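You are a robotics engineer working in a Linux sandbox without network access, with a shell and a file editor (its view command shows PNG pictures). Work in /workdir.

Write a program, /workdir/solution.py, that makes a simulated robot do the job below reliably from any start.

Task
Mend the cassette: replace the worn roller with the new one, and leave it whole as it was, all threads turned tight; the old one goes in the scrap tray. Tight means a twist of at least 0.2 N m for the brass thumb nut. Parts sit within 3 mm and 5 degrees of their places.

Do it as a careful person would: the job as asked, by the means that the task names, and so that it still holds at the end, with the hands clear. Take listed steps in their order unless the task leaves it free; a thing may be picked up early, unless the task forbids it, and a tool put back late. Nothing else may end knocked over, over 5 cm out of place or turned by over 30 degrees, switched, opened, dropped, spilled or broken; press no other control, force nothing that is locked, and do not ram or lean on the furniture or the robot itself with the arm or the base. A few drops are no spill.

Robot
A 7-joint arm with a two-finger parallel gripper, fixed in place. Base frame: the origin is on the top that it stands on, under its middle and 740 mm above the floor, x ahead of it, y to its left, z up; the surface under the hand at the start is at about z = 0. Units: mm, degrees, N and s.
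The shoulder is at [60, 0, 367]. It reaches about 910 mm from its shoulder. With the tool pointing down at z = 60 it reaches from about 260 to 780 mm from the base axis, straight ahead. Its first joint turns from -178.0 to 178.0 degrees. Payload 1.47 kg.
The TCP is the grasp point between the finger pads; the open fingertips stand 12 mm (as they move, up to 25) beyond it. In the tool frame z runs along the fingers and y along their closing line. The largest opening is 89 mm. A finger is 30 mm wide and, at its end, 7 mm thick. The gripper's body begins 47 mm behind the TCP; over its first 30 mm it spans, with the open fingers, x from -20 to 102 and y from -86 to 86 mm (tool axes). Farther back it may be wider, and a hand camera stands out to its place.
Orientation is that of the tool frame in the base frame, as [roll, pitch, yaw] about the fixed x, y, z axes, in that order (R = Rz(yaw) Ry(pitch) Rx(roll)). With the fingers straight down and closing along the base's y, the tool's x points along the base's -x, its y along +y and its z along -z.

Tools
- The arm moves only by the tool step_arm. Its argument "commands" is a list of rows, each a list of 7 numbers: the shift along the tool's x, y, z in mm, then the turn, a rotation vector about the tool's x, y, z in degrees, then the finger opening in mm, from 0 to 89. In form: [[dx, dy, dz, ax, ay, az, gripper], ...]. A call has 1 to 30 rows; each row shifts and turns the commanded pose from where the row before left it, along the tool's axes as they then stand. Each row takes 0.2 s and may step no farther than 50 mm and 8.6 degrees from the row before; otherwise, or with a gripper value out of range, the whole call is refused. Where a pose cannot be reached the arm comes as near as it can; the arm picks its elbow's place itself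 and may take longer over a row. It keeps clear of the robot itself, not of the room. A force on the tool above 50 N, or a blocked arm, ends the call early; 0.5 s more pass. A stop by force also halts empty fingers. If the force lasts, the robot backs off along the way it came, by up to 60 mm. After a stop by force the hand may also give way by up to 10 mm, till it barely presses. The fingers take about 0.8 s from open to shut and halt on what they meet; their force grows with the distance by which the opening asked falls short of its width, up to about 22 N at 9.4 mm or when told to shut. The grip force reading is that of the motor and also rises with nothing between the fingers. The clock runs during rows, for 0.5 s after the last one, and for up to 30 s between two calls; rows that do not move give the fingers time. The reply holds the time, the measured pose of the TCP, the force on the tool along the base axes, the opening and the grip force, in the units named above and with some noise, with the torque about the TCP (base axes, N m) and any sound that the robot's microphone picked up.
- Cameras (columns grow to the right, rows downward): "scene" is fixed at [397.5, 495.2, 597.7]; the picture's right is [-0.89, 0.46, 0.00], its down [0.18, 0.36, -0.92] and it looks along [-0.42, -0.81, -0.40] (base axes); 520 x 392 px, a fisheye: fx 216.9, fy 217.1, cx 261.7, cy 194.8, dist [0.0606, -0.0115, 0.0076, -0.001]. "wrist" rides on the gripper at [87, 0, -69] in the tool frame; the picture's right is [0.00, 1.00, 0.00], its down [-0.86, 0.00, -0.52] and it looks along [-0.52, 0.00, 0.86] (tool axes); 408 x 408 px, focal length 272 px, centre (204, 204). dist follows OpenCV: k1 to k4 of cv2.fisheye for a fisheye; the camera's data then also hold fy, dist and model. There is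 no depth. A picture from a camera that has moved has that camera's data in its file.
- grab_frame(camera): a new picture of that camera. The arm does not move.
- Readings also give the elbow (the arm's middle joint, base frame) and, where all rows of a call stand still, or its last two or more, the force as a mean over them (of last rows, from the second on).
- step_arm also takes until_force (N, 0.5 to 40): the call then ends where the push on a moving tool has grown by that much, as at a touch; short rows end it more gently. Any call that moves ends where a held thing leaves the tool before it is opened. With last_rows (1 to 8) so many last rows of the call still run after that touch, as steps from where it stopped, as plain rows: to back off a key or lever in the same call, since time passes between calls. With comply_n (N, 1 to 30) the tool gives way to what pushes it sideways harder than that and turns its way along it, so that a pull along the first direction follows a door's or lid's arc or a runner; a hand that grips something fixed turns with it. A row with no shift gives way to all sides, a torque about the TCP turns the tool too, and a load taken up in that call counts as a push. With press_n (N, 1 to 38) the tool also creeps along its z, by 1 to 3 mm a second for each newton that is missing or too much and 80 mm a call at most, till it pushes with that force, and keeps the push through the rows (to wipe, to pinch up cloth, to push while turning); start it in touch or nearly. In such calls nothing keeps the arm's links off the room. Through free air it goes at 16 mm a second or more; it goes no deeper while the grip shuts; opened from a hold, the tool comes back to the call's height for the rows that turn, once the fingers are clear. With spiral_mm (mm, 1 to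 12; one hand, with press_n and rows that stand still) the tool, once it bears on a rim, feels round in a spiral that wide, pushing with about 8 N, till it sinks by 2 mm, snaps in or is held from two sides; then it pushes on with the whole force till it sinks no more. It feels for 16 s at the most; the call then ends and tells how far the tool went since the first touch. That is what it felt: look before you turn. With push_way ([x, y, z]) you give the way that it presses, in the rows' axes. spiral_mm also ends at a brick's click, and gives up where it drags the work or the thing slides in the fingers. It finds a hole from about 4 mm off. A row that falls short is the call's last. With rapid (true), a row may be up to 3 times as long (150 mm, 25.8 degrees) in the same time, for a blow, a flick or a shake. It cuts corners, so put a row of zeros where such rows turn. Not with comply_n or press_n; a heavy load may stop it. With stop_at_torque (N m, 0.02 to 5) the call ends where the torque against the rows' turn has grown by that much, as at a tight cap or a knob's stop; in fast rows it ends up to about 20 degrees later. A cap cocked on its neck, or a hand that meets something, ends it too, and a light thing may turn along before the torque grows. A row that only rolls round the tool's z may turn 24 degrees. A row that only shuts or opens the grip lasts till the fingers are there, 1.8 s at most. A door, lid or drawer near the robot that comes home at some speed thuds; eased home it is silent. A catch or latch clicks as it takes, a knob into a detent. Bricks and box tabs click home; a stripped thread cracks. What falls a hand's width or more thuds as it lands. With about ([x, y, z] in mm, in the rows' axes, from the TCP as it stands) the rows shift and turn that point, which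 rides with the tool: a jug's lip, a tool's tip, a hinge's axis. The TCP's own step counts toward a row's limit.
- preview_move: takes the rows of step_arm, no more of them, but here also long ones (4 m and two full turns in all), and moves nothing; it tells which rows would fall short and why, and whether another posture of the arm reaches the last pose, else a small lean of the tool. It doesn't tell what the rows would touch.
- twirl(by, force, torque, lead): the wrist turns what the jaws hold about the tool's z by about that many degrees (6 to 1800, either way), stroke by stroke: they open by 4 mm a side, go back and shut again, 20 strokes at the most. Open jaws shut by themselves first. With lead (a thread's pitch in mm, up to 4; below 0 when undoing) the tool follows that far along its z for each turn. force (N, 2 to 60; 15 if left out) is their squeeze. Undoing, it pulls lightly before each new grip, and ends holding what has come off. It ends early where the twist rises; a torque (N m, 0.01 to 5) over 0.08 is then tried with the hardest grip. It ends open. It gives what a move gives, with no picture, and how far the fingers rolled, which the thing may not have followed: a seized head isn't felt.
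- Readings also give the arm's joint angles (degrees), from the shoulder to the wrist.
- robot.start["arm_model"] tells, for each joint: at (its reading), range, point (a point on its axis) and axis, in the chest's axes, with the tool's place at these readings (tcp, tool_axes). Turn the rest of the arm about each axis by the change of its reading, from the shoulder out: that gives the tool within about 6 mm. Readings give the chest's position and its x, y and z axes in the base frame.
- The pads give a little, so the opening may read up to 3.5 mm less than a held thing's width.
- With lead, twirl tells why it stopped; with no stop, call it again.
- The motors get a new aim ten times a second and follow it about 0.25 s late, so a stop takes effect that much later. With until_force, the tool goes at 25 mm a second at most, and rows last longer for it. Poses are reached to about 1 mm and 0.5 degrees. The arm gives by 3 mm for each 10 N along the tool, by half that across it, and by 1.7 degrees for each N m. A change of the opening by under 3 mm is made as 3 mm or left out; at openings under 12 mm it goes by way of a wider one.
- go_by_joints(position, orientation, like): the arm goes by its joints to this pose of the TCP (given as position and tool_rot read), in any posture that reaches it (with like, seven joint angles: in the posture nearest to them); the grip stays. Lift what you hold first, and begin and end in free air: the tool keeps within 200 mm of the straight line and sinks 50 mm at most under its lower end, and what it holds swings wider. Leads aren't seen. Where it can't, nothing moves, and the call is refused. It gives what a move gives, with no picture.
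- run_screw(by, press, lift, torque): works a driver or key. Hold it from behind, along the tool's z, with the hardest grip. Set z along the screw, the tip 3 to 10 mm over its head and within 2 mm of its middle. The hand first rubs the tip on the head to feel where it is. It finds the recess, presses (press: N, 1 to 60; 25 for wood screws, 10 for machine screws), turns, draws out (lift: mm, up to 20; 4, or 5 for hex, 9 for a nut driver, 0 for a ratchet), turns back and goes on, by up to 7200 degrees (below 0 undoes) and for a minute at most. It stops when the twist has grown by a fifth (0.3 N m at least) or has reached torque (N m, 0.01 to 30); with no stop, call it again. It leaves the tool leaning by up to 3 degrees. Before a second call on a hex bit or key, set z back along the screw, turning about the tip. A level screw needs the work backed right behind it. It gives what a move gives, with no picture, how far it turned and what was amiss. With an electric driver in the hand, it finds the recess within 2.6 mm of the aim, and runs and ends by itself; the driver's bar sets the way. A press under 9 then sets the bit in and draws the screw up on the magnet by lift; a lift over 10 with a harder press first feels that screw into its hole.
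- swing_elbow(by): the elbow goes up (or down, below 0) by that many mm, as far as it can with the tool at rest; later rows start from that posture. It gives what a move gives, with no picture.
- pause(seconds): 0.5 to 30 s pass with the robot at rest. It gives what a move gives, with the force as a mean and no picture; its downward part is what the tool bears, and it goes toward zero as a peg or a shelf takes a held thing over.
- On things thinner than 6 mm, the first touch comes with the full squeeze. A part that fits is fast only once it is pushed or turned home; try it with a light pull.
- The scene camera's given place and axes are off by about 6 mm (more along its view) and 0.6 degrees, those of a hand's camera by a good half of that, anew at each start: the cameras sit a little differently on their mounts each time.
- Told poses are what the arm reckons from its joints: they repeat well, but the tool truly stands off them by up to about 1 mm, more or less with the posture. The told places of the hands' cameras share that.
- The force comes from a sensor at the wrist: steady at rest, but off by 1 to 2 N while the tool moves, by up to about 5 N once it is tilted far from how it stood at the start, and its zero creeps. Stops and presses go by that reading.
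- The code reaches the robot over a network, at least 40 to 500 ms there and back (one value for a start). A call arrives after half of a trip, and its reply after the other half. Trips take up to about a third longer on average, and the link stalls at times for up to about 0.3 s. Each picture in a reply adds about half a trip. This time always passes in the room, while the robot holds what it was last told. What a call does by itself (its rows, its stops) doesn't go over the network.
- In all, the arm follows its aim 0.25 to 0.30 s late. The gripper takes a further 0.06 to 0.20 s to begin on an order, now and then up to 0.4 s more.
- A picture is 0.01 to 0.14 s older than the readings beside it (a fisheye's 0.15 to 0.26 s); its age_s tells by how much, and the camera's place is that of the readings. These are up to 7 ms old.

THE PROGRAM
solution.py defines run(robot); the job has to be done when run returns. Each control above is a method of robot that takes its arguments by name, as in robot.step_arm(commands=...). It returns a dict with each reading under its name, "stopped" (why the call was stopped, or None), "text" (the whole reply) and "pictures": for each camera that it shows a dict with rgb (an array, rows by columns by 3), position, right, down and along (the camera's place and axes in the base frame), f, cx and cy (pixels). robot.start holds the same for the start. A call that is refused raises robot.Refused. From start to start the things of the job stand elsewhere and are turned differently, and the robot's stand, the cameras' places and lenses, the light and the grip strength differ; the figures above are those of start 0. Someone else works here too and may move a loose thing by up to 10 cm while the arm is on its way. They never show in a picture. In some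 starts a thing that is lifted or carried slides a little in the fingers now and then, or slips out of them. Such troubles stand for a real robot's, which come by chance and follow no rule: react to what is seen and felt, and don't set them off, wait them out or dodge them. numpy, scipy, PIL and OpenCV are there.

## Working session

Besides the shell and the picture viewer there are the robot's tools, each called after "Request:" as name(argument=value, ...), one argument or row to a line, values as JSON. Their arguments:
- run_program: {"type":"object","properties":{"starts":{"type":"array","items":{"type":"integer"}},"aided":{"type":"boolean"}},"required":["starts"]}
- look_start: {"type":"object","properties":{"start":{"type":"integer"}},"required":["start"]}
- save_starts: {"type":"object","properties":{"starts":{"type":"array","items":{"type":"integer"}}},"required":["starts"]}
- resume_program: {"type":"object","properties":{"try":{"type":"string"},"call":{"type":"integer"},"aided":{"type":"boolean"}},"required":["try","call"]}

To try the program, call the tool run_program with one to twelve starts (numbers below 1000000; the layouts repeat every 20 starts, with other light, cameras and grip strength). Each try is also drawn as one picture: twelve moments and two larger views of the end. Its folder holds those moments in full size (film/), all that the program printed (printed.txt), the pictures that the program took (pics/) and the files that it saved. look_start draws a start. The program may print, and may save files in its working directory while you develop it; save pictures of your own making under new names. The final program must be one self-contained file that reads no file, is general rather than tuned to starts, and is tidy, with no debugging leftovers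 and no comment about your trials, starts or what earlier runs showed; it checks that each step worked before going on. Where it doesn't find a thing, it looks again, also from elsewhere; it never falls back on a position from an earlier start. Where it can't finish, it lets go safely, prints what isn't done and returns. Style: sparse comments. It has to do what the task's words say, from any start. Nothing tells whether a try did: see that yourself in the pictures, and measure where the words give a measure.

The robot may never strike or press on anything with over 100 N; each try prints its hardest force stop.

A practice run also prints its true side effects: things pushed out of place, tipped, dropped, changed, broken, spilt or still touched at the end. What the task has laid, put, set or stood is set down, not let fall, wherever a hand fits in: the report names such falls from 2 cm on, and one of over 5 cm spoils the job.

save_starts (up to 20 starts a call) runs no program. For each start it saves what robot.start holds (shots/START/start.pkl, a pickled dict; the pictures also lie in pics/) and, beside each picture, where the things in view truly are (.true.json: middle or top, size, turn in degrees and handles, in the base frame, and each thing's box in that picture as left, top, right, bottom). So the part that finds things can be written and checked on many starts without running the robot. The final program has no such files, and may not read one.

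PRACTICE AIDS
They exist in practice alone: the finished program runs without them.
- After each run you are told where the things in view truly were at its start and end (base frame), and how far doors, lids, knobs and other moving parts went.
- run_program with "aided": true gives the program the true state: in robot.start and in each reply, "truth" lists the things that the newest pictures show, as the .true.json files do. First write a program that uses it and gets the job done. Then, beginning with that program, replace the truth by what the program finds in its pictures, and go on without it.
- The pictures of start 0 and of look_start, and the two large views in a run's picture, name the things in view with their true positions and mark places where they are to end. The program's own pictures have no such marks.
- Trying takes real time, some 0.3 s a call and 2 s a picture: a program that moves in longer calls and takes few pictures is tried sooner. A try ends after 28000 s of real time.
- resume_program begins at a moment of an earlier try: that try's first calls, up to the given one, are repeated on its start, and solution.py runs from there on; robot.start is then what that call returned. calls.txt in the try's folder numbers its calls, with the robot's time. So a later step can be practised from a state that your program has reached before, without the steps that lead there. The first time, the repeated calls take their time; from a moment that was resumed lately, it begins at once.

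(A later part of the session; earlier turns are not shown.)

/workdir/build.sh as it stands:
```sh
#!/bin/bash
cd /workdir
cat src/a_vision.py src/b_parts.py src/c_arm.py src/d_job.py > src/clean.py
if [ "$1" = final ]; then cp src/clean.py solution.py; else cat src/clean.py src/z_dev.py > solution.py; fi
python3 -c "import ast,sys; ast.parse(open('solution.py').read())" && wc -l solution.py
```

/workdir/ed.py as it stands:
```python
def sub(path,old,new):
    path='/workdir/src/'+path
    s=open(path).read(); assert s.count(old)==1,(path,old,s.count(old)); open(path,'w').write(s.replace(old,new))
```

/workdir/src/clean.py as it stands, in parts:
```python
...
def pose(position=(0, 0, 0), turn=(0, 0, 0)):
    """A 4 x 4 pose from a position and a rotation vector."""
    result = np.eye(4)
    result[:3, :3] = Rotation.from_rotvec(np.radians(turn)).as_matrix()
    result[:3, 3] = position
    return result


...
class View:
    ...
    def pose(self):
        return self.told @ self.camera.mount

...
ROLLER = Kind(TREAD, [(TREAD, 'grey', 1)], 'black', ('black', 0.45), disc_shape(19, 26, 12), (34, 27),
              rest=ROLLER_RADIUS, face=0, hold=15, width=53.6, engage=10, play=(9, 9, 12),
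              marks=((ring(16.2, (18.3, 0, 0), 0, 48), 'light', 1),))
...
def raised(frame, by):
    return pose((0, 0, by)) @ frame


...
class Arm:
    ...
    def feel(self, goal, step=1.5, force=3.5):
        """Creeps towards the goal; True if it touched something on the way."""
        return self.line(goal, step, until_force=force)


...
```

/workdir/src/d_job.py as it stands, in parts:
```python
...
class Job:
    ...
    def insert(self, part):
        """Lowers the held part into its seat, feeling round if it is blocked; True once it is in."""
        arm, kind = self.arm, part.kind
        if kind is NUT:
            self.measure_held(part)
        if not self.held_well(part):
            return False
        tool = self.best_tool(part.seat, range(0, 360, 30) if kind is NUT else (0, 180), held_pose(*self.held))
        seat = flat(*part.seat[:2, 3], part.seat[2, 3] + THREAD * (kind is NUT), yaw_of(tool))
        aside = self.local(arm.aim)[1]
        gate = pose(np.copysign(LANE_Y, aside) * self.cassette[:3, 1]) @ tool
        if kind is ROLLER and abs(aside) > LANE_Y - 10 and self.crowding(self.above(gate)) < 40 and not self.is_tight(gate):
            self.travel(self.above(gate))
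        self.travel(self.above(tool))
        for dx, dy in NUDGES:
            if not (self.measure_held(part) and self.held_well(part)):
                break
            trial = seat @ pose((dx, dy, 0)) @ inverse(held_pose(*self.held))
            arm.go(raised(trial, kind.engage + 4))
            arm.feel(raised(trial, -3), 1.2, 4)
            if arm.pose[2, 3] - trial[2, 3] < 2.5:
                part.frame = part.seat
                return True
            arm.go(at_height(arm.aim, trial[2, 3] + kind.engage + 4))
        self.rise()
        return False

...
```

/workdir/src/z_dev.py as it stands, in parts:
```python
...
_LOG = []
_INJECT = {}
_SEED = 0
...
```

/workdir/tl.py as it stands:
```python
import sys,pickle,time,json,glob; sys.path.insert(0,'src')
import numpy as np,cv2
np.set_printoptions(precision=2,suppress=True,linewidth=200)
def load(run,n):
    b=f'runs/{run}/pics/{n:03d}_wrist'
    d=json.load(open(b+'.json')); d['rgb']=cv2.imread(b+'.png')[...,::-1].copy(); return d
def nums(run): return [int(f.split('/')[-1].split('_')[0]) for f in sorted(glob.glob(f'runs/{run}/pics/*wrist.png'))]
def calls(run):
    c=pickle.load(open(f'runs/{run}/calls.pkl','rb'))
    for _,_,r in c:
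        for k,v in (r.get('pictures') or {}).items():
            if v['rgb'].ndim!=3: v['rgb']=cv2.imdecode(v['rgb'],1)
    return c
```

```bash
cd /workdir && for f in runs/0[12]*/log.txt; do grep "feel<insert" $f | grep " w 5[34]" | sed 's/ j \[.*\] / /' | awk -v f=$f '{z=$7; gsub(/\]/,"",z); if (z+0>61.5) print f, $0}' | cut -c1-170; done | tail -40; python3 - <<'E'
from tl import *
c=calls('026_start210')
for k in (203,207,211,278):
    print(c[k][2]['text'][:700]); print()
E
```

```text
runs/014_start15/log.txt 182 t392 feel<insert<seat 15 [521.2, 279.6, 65.7] [179.9, -0.2, 89.9] F [-1.1, -0.4, 0.4] M 0.01 w 53.7 27.9 stopped in row 10: the force on the 
runs/014_start15/log.txt 185 t396 feel<insert<seat 15 [520.9, 281.0, 65.0] [180.0, -0.1, 90.0] F [-1.1, 0.1, -0.7] M 0.01 w 53.7 27.4 stopped in row 10: the force on the 
runs/014_start15/log.txt 188 t400 feel<insert<seat 15 [521.2, 279.0, 65.8] [180.0, -0.2, 90.0] F [-1.5, -0.2, -0.2] M 0.02 w 53.7 27.6 stopped in row 10: the force on the
runs/014_start15/log.txt 191 t405 feel<insert<seat 15 [522.3, 279.8, 67.1] [179.9, -0.1, 89.9] F [-1.0, 0.0, 0.2] M -0.02 w 53.7 27.7 stopped in row 9: the force on the t
runs/026_start210/log.txt 203 t418 feel<insert<seat 15 [421.6, 328.6, 64.3] [180.0, -6.0, 89.9] F [-0.2, -0.3, -0.9] M -0.01 w 53.9 27.5 stopped in row 11: the force on t
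runs/026_start210/log.txt 207 t424 feel<insert<seat 15 [421.4, 327.6, 64.5] [180.0, -6.0, 89.9] F [-0.7, -0.7, -0.9] M -0.03 w 53.9 27.8 stopped in row 11: the force on t
runs/026_start210/log.txt 211 t429 feel<insert<seat 15 [421.7, 330.1, 65.3] [179.9, -6.0, 89.9] F [-0.6, -0.3, 0.6] M -0.02 w 53.9 27.6 stopped in row 11: the force on th
time: 418.2
position: [421.6, 328.6, 64.3]
tool_rot: [180.0, -6.0, 89.9]
wrist_force: [-0.2, -0.3, -0.9]
moment: [0.03, 0.03, -0.01]
width: 53.9
grip_force: 27.5
joint angles: [45.8, 30.7, -3.3, 126.6, 18.4, 19.5, -64.1]
elbow: [197.9, 137.0, 592.0]
joints allow a turn about the tool's z of: [270.0, -170.0]
chest position: [-0.1, 0.1, 367.0]
chest axes: [[1.0, 0.0, 0.0], [0.0, 1.0, 0.0], [0.0, 0.0, 1.0]]
stopped in row 11: the force on the tool changed by as much as was asked; the commanded pose now lies on the row's line, as far along as the tool got

time: 423.7
position: [421.4, 327.6, 64.5]
tool_rot: [180.0, -6.0, 89.9]
wrist_force: [-0.7, -0.7, -0.9]
moment: [0.05, 0.01, -0.03]
width: 53.9
grip_force: 27.8
joint angles: [45.4, 30.6, -3.1, 126.8, 18.2, 19.4, -64.1]
elbow: [197.9, 135.9, 592.8]
joints allow a turn about the tool's z of: [270.0, -170.0]
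chest position: [-0.1, 0.1, 367.0]
chest axes: [[1.0, 0.0, 0.0], [0.0, 1.0, 0.0], [0.0, 0.0, 1.0]]
stopped in row 11: the force on the tool changed by as much as was asked; the commanded pose now lies on the row's line, as far along as the tool got

time: 429.1
position: [421.7, 330.1, 65.3]
tool_rot: [179.9, -6.0, 89.9]
wrist_force: [-0.6, -0.3, 0.6]
moment: [0.01, 0.01, -0.02]
width: 53.9
grip_force: 27.6
joint angles: [45.5, 30.6, -3.0, 126.5, 17.8, 19.6, -63.5]
elbow: [197.9, 137.0, 592.0]
joints allow a turn about the tool's z of: [270.0, -170.0]
chest position: [-0.1, 0.1, 367.0]
chest axes: [[1.0, 0.0, 0.0], [0.0, 1.0, 0.0], [0.0, 0.0, 1.0]]
stopped in row 11: the force on the tool changed by as much as was asked; the commanded pose now lies on the row's line, as far along as the tool got

time: 524.5
position: [421.6, 329.3, 59.3]
tool_rot: [-179.8, -0.1, 89.8]
wrist_force: [-0.7, -0.8, 1.2]
moment: [-0.02, -0.03, 0.0]
width: 53.6
grip_force: 27.1
joint angles: [38.3, 32.5, 3.7, 123.1, -4.3, 24.5, -44.5]
elbow: [216.0, 128.0, 586.0]
joints allow a turn about the tool's z of: [260.0, -170.0]
chest position: [-0.1, 0.1, 367.0]
chest axes: [[1.0, 0.0, 0.0], [0.0, 1.0, 0.0], [0.0, 0.0, 1.0]]
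stopped in row 15: the force on the tool changed by as much as was asked; the commanded pose now lies on the row's line, as far along as the tool got
```

```bash
cd /workdir && python3 - <<'E'
from tl import *
c=calls('026_start210')
ims=[cv2.resize(c[k][2]['pictures']['wrist']['rgb'][...,::-1],(612,612),interpolation=cv2.INTER_CUBIC) for k in (201,205,213,276)]
cv2.imwrite('tmp/m.png',np.vstack([np.hstack(ims[:2]),np.hstack(ims[2:])]))
for k in (192,201,205,213,276):
    print([t for t in c[k][2]['truth'] if t['name']=='roller' and t['centre'][2]!=44])
E
```

```text
[{'name': 'roller', 'centre': [658.0, 433.0, 27.0], 'size': [54.0, 68.0, 54.0], 'yaw': 95.0, 'tilt': 79, 'foot_top_z': [-5.0, 58.0]}]
[{'name': 'roller', 'centre': [420.0, 329.0, 108.0], 'size': [54.0, 68.0, 54.0], 'yaw': -179.0, 'tilt': 82, 'foot_top_z': [78.0, 139.0]}]
[{'name': 'roller', 'centre': [420.0, 330.0, 59.0], 'size': [54.0, 68.0, 54.0], 'yaw': -179.0, 'tilt': 82, 'foot_top_z': [29.0, 89.0]}]
[{'name': 'roller', 'centre': [421.0, 331.0, 58.0], 'size': [54.0, 68.0, 54.0], 'yaw': -178.0, 'tilt': 82, 'foot_top_z': [28.0, 89.0]}]
[{'name': 'roller', 'centre': [420.0, 328.0, 109.0], 'size': [54.0, 68.0, 54.0], 'yaw': 0.0, 'tilt': 47, 'foot_top_z': [71.0, 147.0]}]
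```

View /workdir/tmp/m.png

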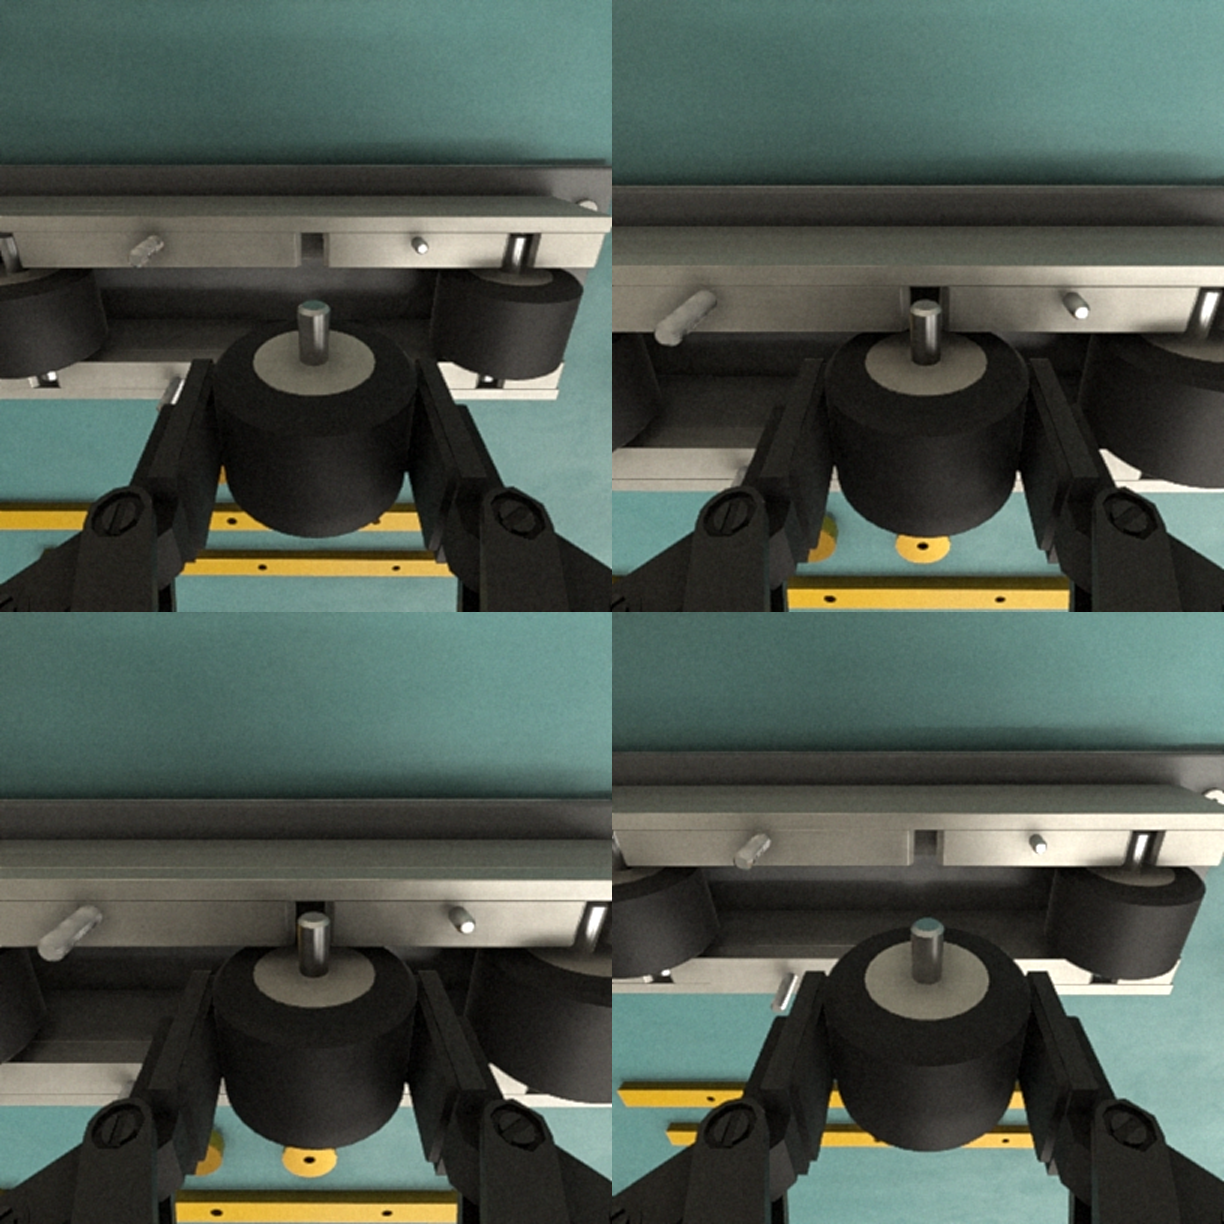

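```bash
cd /workdir && sed -n '201,206p' runs/026_start210/calls.txt | cut -c1-200; cat > solution.py <<'E'
def show(tag, r):
    print(tag, r['position'], r['tool_rot'], r.get('mean force', r['wrist_force']), r['moment'], r['width'], (r['stopped'] or '')[:30])
def tr(robot):
    r = robot.grab_frame(camera='wrist')
    print([(t['centre'], t['yaw']) for t in r['truth'] if t['name'] == 'roller'])
def run(robot):
    import numpy as np
    d = np.radians(6.0)
    for f in (8, 12, 16):
        r = robot.step_arm(commands=[[-1.0*np.sin(d)*-1*-1, 0, 1.0*np.cos(d), 0, 0, 0, 0]] * 8, until_force=f); show(f, r); tr(robot)
        if r['position'][2] < 60: break
    r = robot.step_arm(commands=[[0, 0, 0, 0, 0, 0, 65]]); show('open', r); tr(robot)
E
```

```text
201 413.7 s grab_frame
202 415.2 s step_arm
203 418.2 s step_arm
204 419.1 s step_arm
205 419.4 s grab_frame
206 420.7 s step_arm
```

Request:
resume_program(
  try="026_start210",
  call=203,
  aided=true,
)

```text
start 210: the program ran to its end; ended at 423 s after 4 calls; force stops 0; side effects: none; picture: runs/027_start210/film.png
truly, at the start (base frame, mm): roller middle [220.0, 330.0, 44.0], turned 0.0 degrees; roller middle [300.0, 330.0, 44.0], turned 0.0 degrees; roller middle [658.0, 433.0, 27.0], turned 95.0 degrees; roller middle [500.0, 330.0, 44.0], turned 0.0 degrees; keeper bar middle [360.0, 298.0, 54.0], turned 0.0 degrees; keeper bar middle [360.0, 362.0, 54.0], turned 0.0 degrees; brass thumb nut middle [360.0, 298.0, 64.0], turned 0.0 degrees; brass thumb nut middle [360.0, 362.0, 64.0], turned 0.0 degrees; worn roller middle [420.0, 330.0, 44.0], turned 0.0 degrees; scrap tray top [60.0, 310.0, 4.0], turned 0.0 degrees; scrap tray middle [60.0, 310.0, 20.0], turned 0.0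 degrees; leaflet middle [405.0, 574.0, 133.0], turned 9.0 degrees
truly, at the end (base frame, mm): roller middle [220.0, 330.0, 44.0], turned 0.0 degrees; roller middle [300.0, 330.0, 44.0], turned 0.0 degrees; roller middle [420.0, 331.0, 44.0], turned 0.0 degrees; roller middle [500.0, 330.0, 44.0], turned 0.0 degrees; keeper bar middle [385.0, 100.0, 4.0], turned 0.0 degrees; keeper bar middle [366.0, 150.0, 4.0], turned 0.0 degrees; brass thumb nut middle [360.0, 204.0, 6.0], turned -132.0 degrees; brass thumb nut middle [420.0, 204.0, 6.0], turned -125.0 degrees; worn roller middle [59.0, 311.0, 31.0], turned -180.0 degrees; scrap tray top [60.0, 310.0, 4.0], turned 0.0 degrees; roller stand middle [650.0, 290.0, 20.0], turned 0.0 degrees; leaflet middle [405.0, 574.0, 133.0], turned 9.0 degrees; scrap tray middle [60.0, 310.0, 20.0], turned 0.0 degrees
8 [421.5, 329.2, 59.9] [179.9, -6.1, 89.8] [-1.1, -0.7, 0.4] [0.1, 0.03, -0.06] 53.9 stopped in row 8: the force on
[([220.0, 330.0, 44.0], 0.0), ([300.0, 330.0, 44.0], 0.0), ([420.0, 331.0, 44.0], -179.0), ([500.0, 330.0, 44.0], 0.0)]
open [422.1, 329.0, 59.9] [179.9, -6.1, 89.9] [-0.31, -0.52, 0.57] [0.04, -0.02, 0.0] 64.8 
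[([220.0, 330.0, 44.0], 0.0), ([300.0, 330.0, 44.0], 0.0), ([420.0, 331.0, 44.0], 0.0), ([500.0, 330.0, 44.0], 0.0)]
```

```bash
cd /workdir && python3 - <<'E'
from ed import sub
sub('d_job.py','''            arm.feel(raised(trial, -3), 1.2, 4)
''','''            arm.feel(raised(trial, -3), 1.2, 4)
            if kind is ROLLER and 2 < arm.pose[2, 3] - trial[2, 3] < kind.engage - 1:
                arm.feel(raised(trial, -3), 1.2, 9)
''')
E
./build.sh && sed -i "s/^_INJECT = {}/_INJECT = {'nut':0,'bar':.3,'roller':.7}/" solution.py && python3 t_sight.py nut | tail -30
```

```text
1629 solution.py
127 nut  -> err [10.  4. 12.] tilt 0  cpu 1.1
128 nut [ 4.  3. 13.] tilt 180 -> err [-0.2  0.5 -0.4] tilt 0  cpu 1.6
129 nut [ 5. -5. 13.] tilt 180 -> err [-1.1  0.  -0.3] tilt 0  cpu 1.6
130 nut [ 5. -5. 13.] tilt 180 -> err [-1.1  0.1 -0.1] tilt 0  cpu 1.5
131 nut  -> err [ 36. 228.   6.] tilt 0 FLAT cpu 0.9
137 nut  -> err [ 40. 112.   6.] tilt 0 FLAT cpu 0.9
143 nut  -> err [ 120. -152.   64.] tilt 130  cpu 1.7
147 nut  -> err [ 119. -154.   63.] tilt 125  cpu 1.7
183 nut [-17. 138.  14.] tilt 90 -> err [-0.5 -0.6 -2.1] tilt 94  cpu 1.1
184 nut [-17. 138.  14.] tilt 90 -> err [-0.3 -0.3 -0.8] tilt 93  cpu 0.8
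185 nut [ 8. -6. 22.] tilt 90 -> err [-138.3   30.6  -11.2] tilt 31  cpu 2.3
186 nut [ 8. -6. 22.] tilt 90 -> err [-138.    31.2  -11.8] tilt 33  cpu 1.0
190 nut [70. 89.  6.] tilt 0 -> err [ 0.2 -0.3  0.8] tilt 0 FLAT cpu 1.4
191 nut [ 8. -6. 22.] tilt 90 -> err [-8.3  3.1  9.3] tilt 0  cpu 0.7
192 nut [ 8. -6. 22.] tilt 90 -> err [-1.5  1.2 -1.7] tilt 87  cpu 0.9
193 nut [ 1. -3. 22.] tilt 90 -> err [-1.6  1.2 -1.4] tilt 86  cpu 1.3
194 nut [ 1. -3. 22.] tilt 90 -> err [-3.   1.8 -0.4] tilt 78  cpu 0.8
195 nut [ 25. -13.  22.] tilt 90 -> err [3.6 2.1 3.9] tilt 102  cpu 1.3
196 nut [ 25. -13.  22.] tilt 90 -> err [3.7 3.3 3.3] tilt 107  cpu 1.2
197 nut [ 26. -13.  21.] tilt 90 -> err [ 0.3  0.3 -0.8] tilt 94  cpu 1.1
198 nut [ 26. -13.  21.] tilt 90 -> err [ 0.1  0.5 -0.9] tilt 85  cpu 0.9
199 nut [ 26. -13.  21.] tilt 90 -> err [ 0.3  0.8 -1.2] tilt 85  cpu 0.6
200 nut [ 26. -13.  21.] tilt 90 -> err [ 0.1  0.2 -1.2] tilt 86  cpu 1.1
201 nut [ 26. -13.  21.] tilt 90 -> err [-2.9  1.7 -0.1] tilt 79  cpu 0.9
202 nut [ 26. -13.  21.] tilt 90 -> err [ 0.1  0.7 -0.8] tilt 85  cpu 0.7
203 nut [ 26. -13.  21.] tilt 90 -> err [ 0.3  0.5 -1.1] tilt 94  cpu 1.3
204 nut [ 26. -13.  21.] tilt 90 -> err [ 0.   0.7 -1.2] tilt 94  cpu 1.1
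205 nut [ 26. -13.  21.] tilt 90 -> err [-2.3  1.6 -1. ] tilt 97  cpu 0.9
206 nut [ 26. -13.  21.] tilt 90 -> err [ 0.2  0.3 -1.3] tilt 94  cpu 1.2
207 nut [ 26. -13.  21.] tilt 90 -> err [ 2.4 -1.2  1.5] tilt 77  cpu 0.8
```

Request:
run_program(
  starts=[218,238,230,234,239,221,222,223],
  aided=true,
)

```text
start 218: the program ran to its end; ended at 865 s after 508 calls; force stops 0; side effects: none; picture: runs/028_start218/film.png
truly, at the start (base frame, mm): roller middle [220.0, 280.0, 44.0], turned 0.0 degrees; roller middle [300.0, 280.0, 44.0], turned 0.0 degrees; roller middle [716.0, 113.0, 27.0], turned -158.0 degrees; roller middle [500.0, 280.0, 44.0], turned 0.0 degrees; keeper bar middle [360.0, 248.0, 54.0], turned 0.0 degrees; keeper bar middle [360.0, 312.0, 54.0], turned 0.0 degrees; brass thumb nut middle [360.0, 248.0, 64.0], turned 0.0 degrees; brass thumb nut middle [360.0, 312.0, 64.0], turned 0.0 degrees; worn roller middle [420.0, 280.0, 44.0], turned 0.0 degrees; scrap tray top [60.0, 260.0, 4.0], turned 0.0 degrees
truly, at the end (base frame, mm): roller middle [220.0, 280.0, 44.0], turned 0.0 degrees; roller middle [300.0, 280.0, 44.0], turned 0.0 degrees; roller middle [716.0, 113.0, 27.0], turned -158.0 degrees; roller middle [500.0, 280.0, 44.0], turned 0.0 degrees; keeper bar middle [399.0, 50.0, 4.0], turned 0.0 degrees; keeper bar middle [384.0, 100.0, 4.0], turned 0.0 degrees; brass thumb nut middle [363.0, 154.0, 6.0], turned -121.0 degrees; brass thumb nut middle [449.0, 144.0, 6.0], turned -125.0 degrees; worn roller middle [401.0, 160.0, 27.0], turned -6.0 degrees; scrap tray top [60.0, 260.0, 4.0], turned 0.0 degrees; scrap tray middle [60.0, 260.0, 20.0], turned 0.0 degrees; leaflet middle [241.0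, 493.0, 133.0], turned -8.0 degrees
Stopped: the worn roller was not found. Not done: put the worn roller in the tray; put in the new roller; put back the keeper bars; screw on the thumb nuts; check the cassette.

start 238: the program ran to its end; ended at 609 s after 356 calls; force stops 0; side effects: none; picture: runs/028_start238/film.png
truly, at the start (base frame, mm): roller middle [220.0, 280.0, 44.0], turned 0.0 degrees; roller middle [300.0, 280.0, 44.0], turned 0.0 degrees; roller middle [716.0, 113.0, 27.0], turned -158.0 degrees; roller middle [500.0, 280.0, 44.0], turned 0.0 degrees; keeper bar middle [360.0, 248.0, 54.0], turned 0.0 degrees; keeper bar middle [360.0, 312.0, 54.0], turned 0.0 degrees; brass thumb nut middle [360.0, 248.0, 64.0], turned 0.0 degrees; brass thumb nut middle [360.0, 312.0, 64.0], turned 0.0 degrees; worn roller middle [420.0, 280.0, 44.0], turned 0.0 degrees; scrap tray top [60.0, 260.0, 4.0], turned 0.0 degrees; leaflet middle [241.0, 493.0, 133.0], turned -8.0 degrees; roller stand middle [650.0, 240.0, 20.0], turned 0.0 degrees
truly, at the end (base frame, mm): roller middle [220.0, 280.0, 44.0], turned 0.0 degrees; roller middle [300.0, 280.0, 44.0], turned 0.0 degrees; roller middle [716.0, 113.0, 27.0], turned -158.0 degrees; roller middle [500.0, 280.0, 44.0], turned 0.0 degrees; keeper bar middle [402.0, 49.0, 4.0], turned 0.0 degrees; keeper bar middle [386.0, 100.0, 4.0], turned 0.0 degrees; brass thumb nut middle [365.0, 155.0, 6.0], turned -111.0 degrees; brass thumb nut middle [426.0, 155.0, 6.0], turned -137.0 degrees; worn roller middle [431.0, 281.0, 66.0], turned -17.0 degrees; scrap tray top [60.0, 260.0, 4.0], turned 0.0 degrees; scrap tray middle [60.0, 260.0, 20.0], turned 0.0 degrees; leaflet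 middle [241.0, 493.0, 133.0], turned -8.0 degrees
Stopped: the worn roller was not found. Not done: put the worn roller in the tray; put in the new roller; put back the keeper bars; screw on the thumb nuts; check the cassette.

start 230: the program ran to its end; ended at 638 s after 415 calls; force stops 0; side effects: none; picture: runs/028_start230/film.png
truly, at the start (base frame, mm): roller middle [220.0, 330.0, 44.0], turned 0.0 degrees; roller middle [300.0, 330.0, 44.0], turned 0.0 degrees; roller middle [658.0, 433.0, 27.0], turned 95.0 degrees; roller middle [500.0, 330.0, 44.0], turned 0.0 degrees; keeper bar middle [360.0, 298.0, 54.0], turned 0.0 degrees; keeper bar middle [360.0, 362.0, 54.0], turned 0.0 degrees; brass thumb nut middle [360.0, 298.0, 64.0], turned 0.0 degrees; brass thumb nut middle [360.0, 362.0, 64.0], turned 0.0 degrees; worn roller middle [420.0, 330.0, 44.0], turned 0.0 degrees; scrap tray top [60.0, 310.0, 4.0], turned 0.0 degrees; scrap tray middle [60.0, 310.0, 20.0], turned 0.0 degrees; leaflet middle [405.0, 574.0, 133.0], turned 9.0 degrees
truly, at the end (base frame, mm): roller middle [220.0, 330.0, 44.0], turned 0.0 degrees; roller middle [300.0, 330.0, 44.0], turned 0.0 degrees; roller middle [658.0, 433.0, 27.0], turned 95.0 degrees; roller middle [500.0, 330.0, 44.0], turned 0.0 degrees; keeper bar middle [385.0, 101.0, 4.0], turned 0.0 degrees; keeper bar middle [365.0, 150.0, 4.0], turned 0.0 degrees; brass thumb nut middle [361.0, 205.0, 6.0], turned -137.0 degrees; brass thumb nut middle [421.0, 205.0, 6.0], turned -132.0 degrees; worn roller middle [419.0, 294.0, 77.0], turned -1.0 degrees; scrap tray top [60.0, 310.0, 4.0], turned 0.0 degrees
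Stopped: the worn roller was not found. Not done: put the worn roller in the tray; put in the new roller; put back the keeper bars; screw on the thumb nuts; check the cassette.

start 234: the program ran to its end; ended at 973 s after 505 calls; force stops 0; side effects: none; picture: runs/028_start234/film.png
truly, at the start (base frame, mm): roller middle [270.0, 280.0, 44.0], turned 0.0 degrees; roller middle [350.0, 280.0, 44.0], turned 0.0 degrees; roller middle [518.0, 381.0, 27.0], turned -147.0 degrees; roller middle [550.0, 280.0, 44.0], turned 0.0 degrees; keeper bar middle [410.0, 248.0, 54.0], turned 0.0 degrees; keeper bar middle [410.0, 312.0, 54.0], turned 0.0 degrees; brass thumb nut middle [410.0, 248.0, 64.0], turned 0.0 degrees; brass thumb nut middle [410.0, 312.0, 64.0], turned 0.0 degrees; worn roller middle [470.0, 280.0, 44.0], turned 0.0 degrees; leaflet middle [443.0, 574.0, 133.0], turned 0.0 degrees; scrap tray middle [110.0, 260.0, 20.0], turned 0.0 degrees
truly, at the end (base frame, mm): roller middle [270.0, 280.0, 44.0], turned 0.0 degrees; roller middle [350.0, 280.0, 44.0], turned 0.0 degrees; roller middle [471.0, 279.0, 44.0], turned 0.0 degrees; roller middle [550.0, 280.0, 44.0], turned 0.0 degrees; keeper bar middle [411.0, 248.0, 54.0], turned 0.0 degrees; keeper bar middle [411.0, 312.0, 54.0], turned 0.0 degrees; brass thumb nut middle [410.0, 248.0, 64.0], turned -111.0 degrees; brass thumb nut middle [410.0, 312.0, 64.0], turned -48.0 degrees; roller stand middle [700.0, 240.0, 20.0], turned 0.0 degrees; leaflet middle [443.0, 574.0, 133.0], turned 0.0 degrees; scrap tray middle [110.0, 260.0, 20.0], turned 0.0 degrees
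Done. Twists: 0.31 and 0.32 N m.

start 239: the program ran to its end; ended at 585 s after 311 calls; force stops 0; side effects: none; picture: runs/028_start239/film.png
truly, at the start (base frame, mm): roller middle [230.0, -270.0, 44.0], turned -90.0 degrees; roller middle [230.0, -350.0, 44.0], turned -90.0 degrees; roller middle [11.0, -494.0, 27.0], turned -145.0 degrees; roller middle [230.0, -550.0, 44.0], turned -90.0 degrees; keeper bar middle [198.0, -410.0, 54.0], turned -90.0 degrees; keeper bar middle [262.0, -410.0, 54.0], turned -90.0 degrees; brass thumb nut middle [198.0, -410.0, 64.0], turned -90.0 degrees; brass thumb nut middle [262.0, -410.0, 64.0], turned -90.0 degrees; worn roller middle [230.0, -470.0, 44.0], turned -90.0 degrees; scrap tray top [210.0, -110.0, 4.0], turned -90.0 degrees; leaflet middle [499.0, -323.0, 133.0], turned -84.0 degrees; roller stand middle [190.0, -700.0, 20.0], turned -90.0 degrees; scrap tray middle [210.0, -110.0, 20.0], turned -90.0 degrees
truly, at the end (base frame, mm): roller middle [230.0, -270.0, 44.0], turned -90.0 degrees; roller middle [230.0, -350.0, 44.0], turned -90.0 degrees; roller middle [11.0, -494.0, 27.0], turned -145.0 degrees; roller middle [230.0, -550.0, 44.0], turned -90.0 degrees; keeper bar middle [111.0, -680.0, 4.0], turned -90.0 degrees; keeper bar middle [-75.0, -416.0, 4.0], turned -90.0 degrees; brass thumb nut middle [104.0, -411.0, 6.0], turned 149.0 degrees; brass thumb nut middle [104.0, -471.0, 6.0], turned 143.0 degrees; worn roller middle [231.0, -470.0, 44.0], turned -90.0 degrees; scrap tray top [210.0, -110.0, 4.0], turned -90.0 degrees; scrap tray middle [210.0, -110.0, 20.0], turned -90.0 degrees
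Stopped: the worn roller was not found. Not done: put the worn roller in the tray; put in the new roller; put back the keeper bars; screw on the thumb nuts; check the cassette.

start 221: the program ran to its end; ended at 914 s after 433 calls; force stops 0; side effects: none; picture: runs/028_start221/film.png
truly, at the start (base frame, mm): roller middle [280.0, 580.0, 44.0], turned -90.0 degrees; roller middle [280.0, 500.0, 44.0], turned -90.0 degrees; roller middle [338.0, 153.0, 27.0], turned 135.0 degrees; roller middle [280.0, 300.0, 44.0], turned -90.0 degrees; keeper bar middle [248.0, 440.0, 54.0], turned -90.0 degrees; keeper bar middle [312.0, 440.0, 54.0], turned -90.0 degrees; brass thumb nut middle [248.0, 440.0, 64.0], turned -90.0 degrees; brass thumb nut middle [312.0, 440.0, 64.0], turned -90.0 degrees; worn roller middle [280.0, 380.0, 44.0], turned -90.0 degrees; scrap tray top [260.0, 740.0, 4.0], turned -90.0 degrees; leaflet middle [529.0, 459.0, 133.0], turned -81.0 degrees; roller stand middle [240.0, 150.0, 20.0], turned -90.0 degrees
truly, at the end (base frame, mm): roller middle [280.0, 580.0, 44.0], turned -90.0 degrees; roller middle [280.0, 500.0, 44.0], turned -90.0 degrees; roller middle [280.0, 380.0, 44.0], turned -90.0 degrees; roller middle [280.0, 300.0, 44.0], turned -90.0 degrees; keeper bar middle [248.0, 440.0, 54.0], turned -90.0 degrees; keeper bar middle [312.0, 441.0, 54.0], turned -90.0 degrees; brass thumb nut middle [248.0, 440.0, 64.0], turned 23.0 degrees; brass thumb nut middle [312.0, 440.0, 64.0], turned -34.0 degrees; worn roller middle [260.0, 738.0, 31.0], turned -90.0 degrees; scrap tray top [260.0, 740.0, 4.0], turned -90.0 degrees; leaflet middle [529.0, 459.0, 133.0], turned -81.0 degrees; scrap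 tray middle [260.0, 740.0, 20.0], turned -90.0 degrees; roller stand middle [240.0, 150.0, 20.0], turned -90.0 degrees
Done. Twists: 0.29 and 0.31 N m.

start 222: the program ran to its end; ended at 523 s after 338 calls; force stops 0; side effects: none; picture: runs/028_start222/film.png
truly, at the start (base frame, mm): roller middle [537.0, 283.0, 44.0], turned -135.0 degrees; roller middle [481.0, 226.0, 44.0], turned -135.0 degrees; roller middle [417.0, -76.0, 27.0], turned 37.0 degrees; roller middle [339.0, 85.0, 44.0], turned -135.0 degrees; keeper bar middle [416.0, 206.0, 54.0], turned -135.0 degrees; keeper bar middle [461.0, 161.0, 54.0], turned -135.0 degrees; brass thumb nut middle [416.0, 206.0, 64.0], turned -135.0 degrees; brass thumb nut middle [461.0, 161.0, 64.0], turned -135.0 degrees; worn roller middle [396.0, 141.0, 44.0], turned -135.0 degrees; scrap tray top [636.0, 410.0, 4.0], turned -135.0 degrees; leaflet middle [652.0, 30.0, 133.0], turned -131.0 degrees; roller stand middle [205.0, 7.0, 20.0], turned -135.0 degrees; scrap tray middle [636.0, 410.0, 20.0], turned -135.0 degrees
truly, at the end (base frame, mm): roller middle [537.0, 283.0, 44.0], turned -135.0 degrees; roller middle [481.0, 226.0, 44.0], turned -135.0 degrees; roller middle [417.0, -76.0, 27.0], turned 37.0 degrees; roller middle [339.0, 85.0, 44.0], turned -135.0 degrees; keeper bar middle [284.0, 354.0, 4.0], turned -135.0 degrees; keeper bar middle [312.0, 312.0, 4.0], turned -135.0 degrees; brass thumb nut middle [350.0, 272.0, 6.0], turned -75.0 degrees; brass thumb nut middle [392.0, 315.0, 6.0], turned -2.0 degrees; worn roller middle [397.0, 141.0, 44.0], turned -135.0 degrees; scrap tray top [636.0, 410.0, 4.0], turned -135.0 degrees
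Stopped: the worn roller was not found. Not done: put the worn roller in the tray; put in the new roller; put back the keeper bars; screw on the thumb nuts; check the cassette.

start 223: the program ran to its end; ended at 677 s after 360 calls; force stops 0; side effects: none; picture: runs/028_start223/film.png
truly, at the start (base frame, mm): roller middle [608.0, 212.0, 44.0], turned -135.0 degrees; roller middle [552.0, 155.0, 44.0], turned -135.0 degrees; roller middle [332.0, -127.0, 27.0], turned 174.0 degrees; roller middle [410.0, 14.0, 44.0], turned -135.0 degrees; keeper bar middle [487.0, 136.0, 54.0], turned -135.0 degrees; keeper bar middle [532.0, 90.0, 54.0], turned -135.0 degrees; brass thumb nut middle [487.0, 136.0, 64.0], turned -135.0 degrees; brass thumb nut middle [532.0, 90.0, 64.0], turned -135.0 degrees; worn roller middle [467.0, 71.0, 44.0], turned -135.0 degrees; scrap tray top [707.0, 339.0, 4.0], turned -135.0 degrees; leaflet middle [623.0, -110.0, 133.0], turned -133.0 degrees; roller stand middle [276.0, -64.0, 20.0], turned -135.0 degrees
truly, at the end (base frame, mm): roller middle [608.0, 212.0, 44.0], turned -135.0 degrees; roller middle [552.0, 155.0, 44.0], turned -135.0 degrees; roller middle [466.0, 70.0, 44.0], turned -135.0 degrees; roller middle [410.0, 14.0, 44.0], turned -135.0 degrees; keeper bar middle [486.0, 136.0, 54.0], turned -135.0 degrees; keeper bar middle [532.0, 91.0, 54.0], turned -135.0 degrees; brass thumb nut middle [487.0, 136.0, 64.0], turned -2.0 degrees; brass thumb nut middle [532.0, 90.0, 64.0], turned -27.0 degrees; worn roller middle [708.0, 339.0, 31.0], turned -135.0 degrees; scrap tray top [708.0, 339.0, 4.0], turned -135.0 degrees; scrap tray middle [708.0, 339.0, 20.0], turned -135.0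 degrees; leaflet middle [623.0, -110.0, 133.0], turned -133.0 degrees; roller stand middle [276.0, -64.0, 20.0], turned -135.0 degrees
Done. Twists: 0.32 and 0.30 N m.
```

```bash
cd /workdir && for s in 218 238 230 239 222; do echo == $s; grep -n "INJECT\|LEFT\|left the tool\|SIGHT.*worn\|close_on (worn\|tray_is\|lift (worn" runs/028_start$s/log.txt | cut -c1-170 | head -14; done; cat t_sight_collect.py; cat t_sdraw.py
```

```text
== 218
182:150 t336 go<travel<park 9 [370.6, 220.1, 110.1] [-179.9, 0.2, -0.1] F [0.1, 0.2, 0.0] M 0.0 w 0.0 19.5 j [21, 10, 12, 147, -5, 22, 39] stopped in row 4: the held thin
233:189 t396 grip<look_from<find<tray_is_filled<scrap 1 [384.7, 100.2, 122.6] [179.8, 0.0, -0.1] F [-0.19, 0.16, -0.1] M 0.0 w 88.9 0.1 j [4, 2, 12, 155, -1, 22, 18] 
234:190 t398 go<travel<look_from<find<tray_is_filled<scrap 3 [383.8, 99.9, 220.6] [179.8, -0.1, -0.1] F [-0.4, 0.2, -0.3] M 0.0 w 88.9 0.1 j [5, -16, 12, 152, 4, 43, 13] 
235:191 t400 go<travel<look_from<find<tray_is_filled<scrap 9 [58.7, 259.5, 220.9] [-179.9, -0.1, 0.3] F [0.1, 0.2, -0.1] M 0.0 w 88.9 0.0 j [47, -46, 45, 164, 37, 58, 60]
236:192 PIC picture<look_from<find<tray_is_filled<scrap [('roller', [716.0, 113.0, 27.0], -158.0, 79), ('keeper', [399.0, 50.0, 4.0], 0.0, 0), ('keeper', [384.0, 100.0, 4
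238:  ## tray_is_filled () -> False held (0.06,23.07,0.12,0.00) cpu 0.1
247:  ## close_on (worn roller) -> True held (-0.30,15.50,0.10,0.00) cpu 0.0
250:  ## lift (worn roller) -> True held (-0.30,15.50,0.10,0.00) cpu 0.0
253:INJECT worn roller off at [60. 48. 87.]
254:204 t425 go<travel<lay_in_tray<scrap 4 [420.3, 185.1, 115.5] [-179.9, 0.0, -90.1] F [-0.1, 0.3, -0.1] M -0.01 w 0.0 0.1 j [44, 13, -16, 142, 8, 24, 110] INJECTED drop
259:208 t432 grip<look_from<find<tray_is_filled<scrap 1 [420.1, 184.9, 122.5] [-179.9, 0.0, -90.1] F [-0.17, 0.18, -0.15] M 0.0 w 88.9 0.0 j [45, 12, -16, 142, 7, 26, 111
260:209 t434 go<travel<look_from<find<tray_is_filled<scrap 3 [419.7, 184.2, 221.5] [-179.8, 0.0, -90.1] F [-0.1, 0.1, 0.1] M -0.01 w 88.9 0.1 j [45, -3, -18, 139, -1, 43,
261:210 t437 go<travel<look_from<find<tray_is_filled<scrap 13 [58.4, 259.1, 220.8] [-179.9, 0.0, 0.5] F [0.1, 0.3, 0.1] M -0.01 w 88.9 0.1 j [87, -34, 3, 166, 2, 48, 87] 
262:211 PIC picture<look_from<find<tray_is_filled<scrap [('roller', [716.0, 113.0, 27.0], -158.0, 79), ('keeper', [399.0, 50.0, 4.0], 0.0, 0), ('keeper', [384.0, 100.0, 4
== 238
183:INJECT keeper bar off at [ 8. 39. 86.]
184:151 t326 go<travel<park 9 [374.3, 193.6, 123.2] [-180.0, -0.2, 0.1] F [0.3, 0.2, -0.4] M -0.01 w 0.0 0.1 j [15, 6, 15, 150, -4, 23, 34] INJECTED drop
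235:190 t384 grip<look_from<find<tray_is_filled<scrap 1 [385.3, 100.3, 122.8] [-179.9, 0.1, 0.2] F [-0.13, 0.16, -0.48] M 0.0 w 88.8 0.1 j [6, 2, 10, 155, 0, 22, 17] 
236:191 t386 go<travel<look_from<find<tray_is_filled<scrap 5 [385.1, 99.4, 319.9] [-179.9, -0.1, 0.2] F [-0.1, -0.1, -0.6] M 0.0 w 88.8 0.1 j [7, -25, 8, 142, 4, 62, 13] 
237:192 t389 go<travel<look_from<find<tray_is_filled<scrap 12 [56.6, 259.2, 320.1] [179.7, -0.1, 90.4] F [0.0, 0.3, -0.6] M 0.0 w 88.8 0.1 j [57, -49, 27, 153, 21, 73, -2
238:193 t390 go<travel<look_from<find<tray_is_filled<scrap 3 [56.9, 258.6, 220.2] [179.9, 0.1, 90.2] F [0.0, -0.1, -0.6] M -0.01 w 88.8 0.1 j [58, -40, 35, 165, 27, 53, -
239:194 PIC picture<look_from<find<tray_is_filled<scrap [('roller', [716.0, 113.0, 27.0], -158.0, 79), ('keeper', [402.0, 49.0, 4.0], 0.0, 0), ('keeper', [386.0, 100.0, 4
241:  ## tray_is_filled () -> False held (0.60,22.85,-0.06,0.00) cpu 0.1
249:  ## close_on (worn roller) -> True held (0.19,14.90,0.00,0.00) cpu 0.0
252:  ## lift (worn roller) -> True held (0.19,14.90,0.00,0.00) cpu 0.0
255:INJECT worn roller off at [60. 48. 87.]
256:205 t414 go<travel<lay_in_tray<scrap 4 [419.9, 184.5, 114.7] [179.9, 0.1, -90.0] F [0.0, 0.2, -0.8] M 0.0 w 0.0 0.0 j [8, 13, 17, 142, -9, 24, 123] INJECTED drop
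261:209 t421 grip<look_from<find<tray_is_filled<scrap 1 [419.9, 185.5, 122.1] [179.9, 0.0, -90.0] F [-0.35, 0.01, -0.51] M 0.0 w 88.8 0.0 j [8, 12, 17, 142, -8, 26, 123] 
262:210 t422 go<travel<look_from<find<tray_is_filled<scrap 3 [419.5, 184.7, 221.1] [-180.0, 0.1, -90.0] F [-0.2, 0.4, -0.6] M 0.0 w 88.8 0.0 j [7, -3, 19, 139, 1, 43, 115
== 230
164:INJECT keeper bar off at [ 7. 82. 86.]
165:139 t278 go<travel<park 8 [373.9, 198.6, 121.8] [179.9, 0.1, -0.1] F [0.0, -0.2, -0.2] M 0.01 w 0.0 0.2 j [22, 7, 9, 149, -3, 23, 34] INJECTED drop
214:INJECT keeper bar off at [ 1. 15. 86.]
215:174 t338 go<travel<park 9 [363.2, 267.4, 122.8] [-179.7, -0.1, 0.0] F [-0.1, 0.1, -0.1] M 0.01 w 0.0 0.1 j [30, 11, 10, 143, -4, 25, 44] INJECTED drop
266:213 t390 grip<look_from<find<tray_is_filled<scrap 1 [365.9, 150.5, 123.0] [179.8, 0.0, 0.0] F [-0.1, 0.03, -0.08] M 0.02 w 88.8 0.1 j [30, 2, -4, 155, 0, 22, 26] 
267:214 t391 go<travel<look_from<find<tray_is_filled<scrap 5 [365.9, 150.0, 319.5] [179.9, -0.1, 0.0] F [-0.1, -0.1, -0.3] M 0.03 w 88.8 0.0 j [29, -24, -2, 142, -1, 62, 
268:215 t394 go<travel<look_from<find<tray_is_filled<scrap 9 [60.3, 311.2, 320.6] [179.9, 0.0, 0.4] F [0.1, -0.3, -0.3] M 0.02 w 88.8 0.0 j [51, -37, 33, 145, 21, 68, 70]
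269:216 t395 go<travel<look_from<find<tray_is_filled<scrap 3 [60.7, 311.6, 220.7] [179.8, 0.1, 0.4] F [-0.3, 0.1, -0.2] M 0.03 w 88.8 0.1 j [50, -27, 41, 156, 24, 48, 70]
270:217 PIC picture<look_from<find<tray_is_filled<scrap [('roller', [658.0, 433.0, 27.0], 95.0, 79), ('keeper', [385.0, 101.0, 4.0], 0.0, 0), ('keeper', [365.0, 150.0, 4.
272:  ## tray_is_filled () -> False held (-0.07,22.48,0.09,0.00) cpu 0.1
281:  ## close_on (worn roller) -> True held (0.32,15.40,0.00,0.00) cpu 0.0
284:  ## lift (worn roller) -> True held (0.32,15.40,0.00,0.00) cpu 0.0
287:INJECT worn roller off at [60. 48. 87.]
288:229 t416 go<travel<lay_in_tray<scrap 4 [420.9, 235.3, 115.1] [-179.9, -0.1, -90.0] F [0.2, 0.1, -0.4] M 0.02 w 0.0 0.1 j [50, 16, -16, 137, 10, 26, 115] INJECTED drop
== 239
193:158 t353 grip<look_from<find<tray_is_filled<scrap 1 [-74.9, -416.6, 122.4] [-179.9, 0.0, -90.0] F [0.21, 0.22, 0.11] M 0.0 w 88.8 0.0 j [-113, 16, 5, 135, -2, 28, -15
194:159 t355 go<travel<look_from<find<tray_is_filled<scrap 5 [-74.5, -416.7, 319.7] [-179.9, -0.1, -90.0] F [0.1, 0.1, -0.1] M 0.0 w 88.8 0.3 j [-110, -5, 2, 124, 0, 61, 
195:160 t358 go<travel<look_from<find<tray_is_filled<scrap 13 [209.1, -108.8, 320.2] [179.8, 0.1, 0.4] F [0.3, 0.2, 0.1] M -0.01 w 88.8 0.2 j [-75, -73, 26, 161, 25, 89, 
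196:161 t360 go<travel<look_from<find<tray_is_filled<scrap 3 [209.5, -108.8, 228.0] [-179.8, 0.0, 0.2] F [0.2, 0.3, 0.2] M 0.0 w 88.8 0.1 j [-72, -73, 40, 174, 39, 78, -6
197:162 t361 raise_elbow<go<travel<look_from<find<tray_is_filled<scrap 0 [209.4, -108.8, 228.1] [-179.9, -0.1, 0.2] F [0.2, 0.3, 0.2] M 0.01 w 88.8 0.2 j [-72, -73, 40, 1
198:163 t362 go<travel<look_from<find<tray_is_filled<scrap 1 [209.4, -108.8, 228.1] [-179.9, -0.1, 0.2] F [0.2, 0.3, 0.3] M 0.01 w 88.8 0.0 j [-72, -73, 40, 174, 39, 78, 
199:164 t363 raise_elbow<go<travel<look_from<find<tray_is_filled<scrap 0 [209.4, -108.8, 228.1] [-179.9, -0.1, 0.2] F [0.2, 0.3, 0.3] M 0.0 w 88.8 0.0 j [-72, -73, 40, 17
200:165 PIC picture<look_from<find<tray_is_filled<scrap [('roller', [11.0, -494.0, 27.0], -145.0, 79), ('keeper', [111.0, -680.0, 4.0], -90.0, 0), ('keeper', [-75.0, -416
202:  ## tray_is_filled () -> False held (-0.64,23.10,-0.00,0.00) cpu 0.1
210:  ## close_on (worn roller) -> True held (-0.31,15.80,0.20,0.00) cpu 0.0
213:  ## lift (worn roller) -> True held (-0.31,15.80,0.20,0.00) cpu 0.0
216:INJECT worn roller off at [-60.   1.  87.]
217:176 t386 go<travel<lay_in_tray<scrap 4 [182.6, -470.0, 115.3] [-180.0, 0.3, 0.2] F [0.3, 0.1, 0.2] M 0.0 w 0.0 0.1 j [-115, 31, 40, 123, -33, 37, -51] INJECTED drop
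222:180 t393 grip<look_from<find<tray_is_filled<scrap 1 [182.5, -470.4, 122.9] [-180.0, 0.3, 0.2] F [0.33, 0.18, 0.01] M -0.01 w 88.8 0.1 j [-116, 30, 40, 123, -32, 37, -
== 222
188:153 t297 grip<look_from<find<tray_is_filled<scrap 1 [311.1, 311.5, 123.1] [179.9, 0.3, 45.0] F [0.26, 0.03, -0.1] M -0.01 w 88.7 0.0 j [47, 10, 4, 143, -1, 26, 7] 
189:154 t298 go<travel<look_from<find<tray_is_filled<scrap 3 [311.4, 311.8, 220.7] [179.9, 0.2, 45.0] F [0.2, 0.3, 0.3] M -0.01 w 88.7 0.1 j [46, -3, 5, 140, 0, 43, 5] 
190:155 t301 go<travel<look_from<find<tray_is_filled<scrap 9 [639.4, 412.3, 220.1] [179.7, -1.5, 44.9] F [0.3, -0.4, 0.3] M 0.0 w 88.7 0.2 j [35, 58, 1, 45, 0, 74, -9] 
191:156 PIC picture<look_from<find<tray_is_filled<scrap [('roller', [417.0, -76.0, 27.0], 37.0, 79), ('keeper', [284.0, 354.0, 4.0], -135.0, 0), ('keeper', [312.0, 312.0,
193:  ## tray_is_filled () -> False held (-0.14,23.49,0.30,0.00) cpu 0.1
200:  ## close_on (worn roller) -> True held (0.57,14.60,0.00,0.00) cpu 0.0
203:  ## lift (worn roller) -> True held (0.57,14.60,0.00,0.00) cpu 0.0
206:INJECT worn roller off at [-60.  -0.  87.]
207:166 t319 go<travel<lay_in_tray<scrap 4 [362.5, 175.3, 114.0] [180.0, 0.0, -45.2] F [0.3, 0.1, 0.4] M -0.01 w 0.0 0.2 j [42, 5, -12, 153, 3, 20, 72] INJECTED drop
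212:170 t325 grip<look_from<find<tray_is_filled<scrap 1 [362.2, 175.2, 122.2] [180.0, 0.0, -45.2] F [0.36, 0.07, -0.18] M -0.01 w 88.7 0.1 j [42, 3, -12, 153, 2, 22, 73] 
213:171 t326 go<travel<look_from<find<tray_is_filled<scrap 3 [362.3, 175.5, 221.0] [-179.9, 0.0, -45.1] F [0.7, -0.2, 0.6] M -0.01 w 88.7 0.1 j [45, -14, -15, 150, -5, 43
214:172 t330 go<travel<look_from<find<tray_is_filled<scrap 13 [636.9, 409.1, 220.7] [180.0, -0.7, 45.0] F [0.6, 0.1, 0.0] M -0.01 w 88.7 0.1 j [36, 58, -1, 46, 1, 74, -10
215:173 PIC picture<look_from<find<tray_is_filled<scrap [('roller', [417.0, -76.0, 27.0], 37.0, 79), ('keeper', [284.0, 354.0, 4.0], -135.0, 0), ('keeper', [312.0, 312.0,
217:  ## tray_is_filled () -> False held (0.65,14.60,0.00,0.00) cpu 0.1
from tl import *
from clean import *
import os
data=pickle.load(open('tmp/sights_all.pkl','rb')) if os.path.exists('tmp/sights_all.pkl') else []
have={d['run'] for d in data}
for f in sorted(glob.glob('runs/*/sights.pkl')):
    run=f.split('/')[1]
    if run in have: continue
    S=pickle.load(open(f,'rb'))
    if not S: continue
    c=calls(run)
    pics=[(i,r['pictures']['wrist']) for i,(n,_,r) in enumerate(c) if n=='grab_frame']
    cam=Camera([p for _,p in pics[:4]])
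    for s in S:
        if 'room' not in s: continue
        P=[{k:v for k,v in p.items()} for i,p in pics if i<=s['n']][-4:]
        data.append(dict(s,run=run,pics=P,gain=cam.gain,fingers=cam.fingers))
pickle.dump(data,open('tmp/sights_all.pkl','wb')); print(len(data))
from t_sight import *
from t_held import draw
rows=[]
for k in map(int,sys.argv[1:]):
    s=D[k]; job,part,views=job_of(s); r=job.sight(part,views,s['near'])
    if r is None: r=pose(s['truth'][0]['centre'])
    known=[o.body for o in job.others(part)]; views=[v.without(known+cassette_solids(job.cassette,job.filled_slots(part)),r[2,3]+10) for v in views]
    outs=[(part.kind.body,*part.kind.outlines[0][1:])]
    half=30 if part.kind is NUT else 60
    rows.append(np.hstack([np.hstack([draw(p,v,r,o,K=150//(2*half) if half==30 else 1,half=half) for o in ([],outs)]) for p,v in zip(s['pics'],views)]))
im=np.vstack(rows); cv2.imwrite('tmp/m.png',cv2.resize(im,None,fx=1.5,fy=1.5))
```

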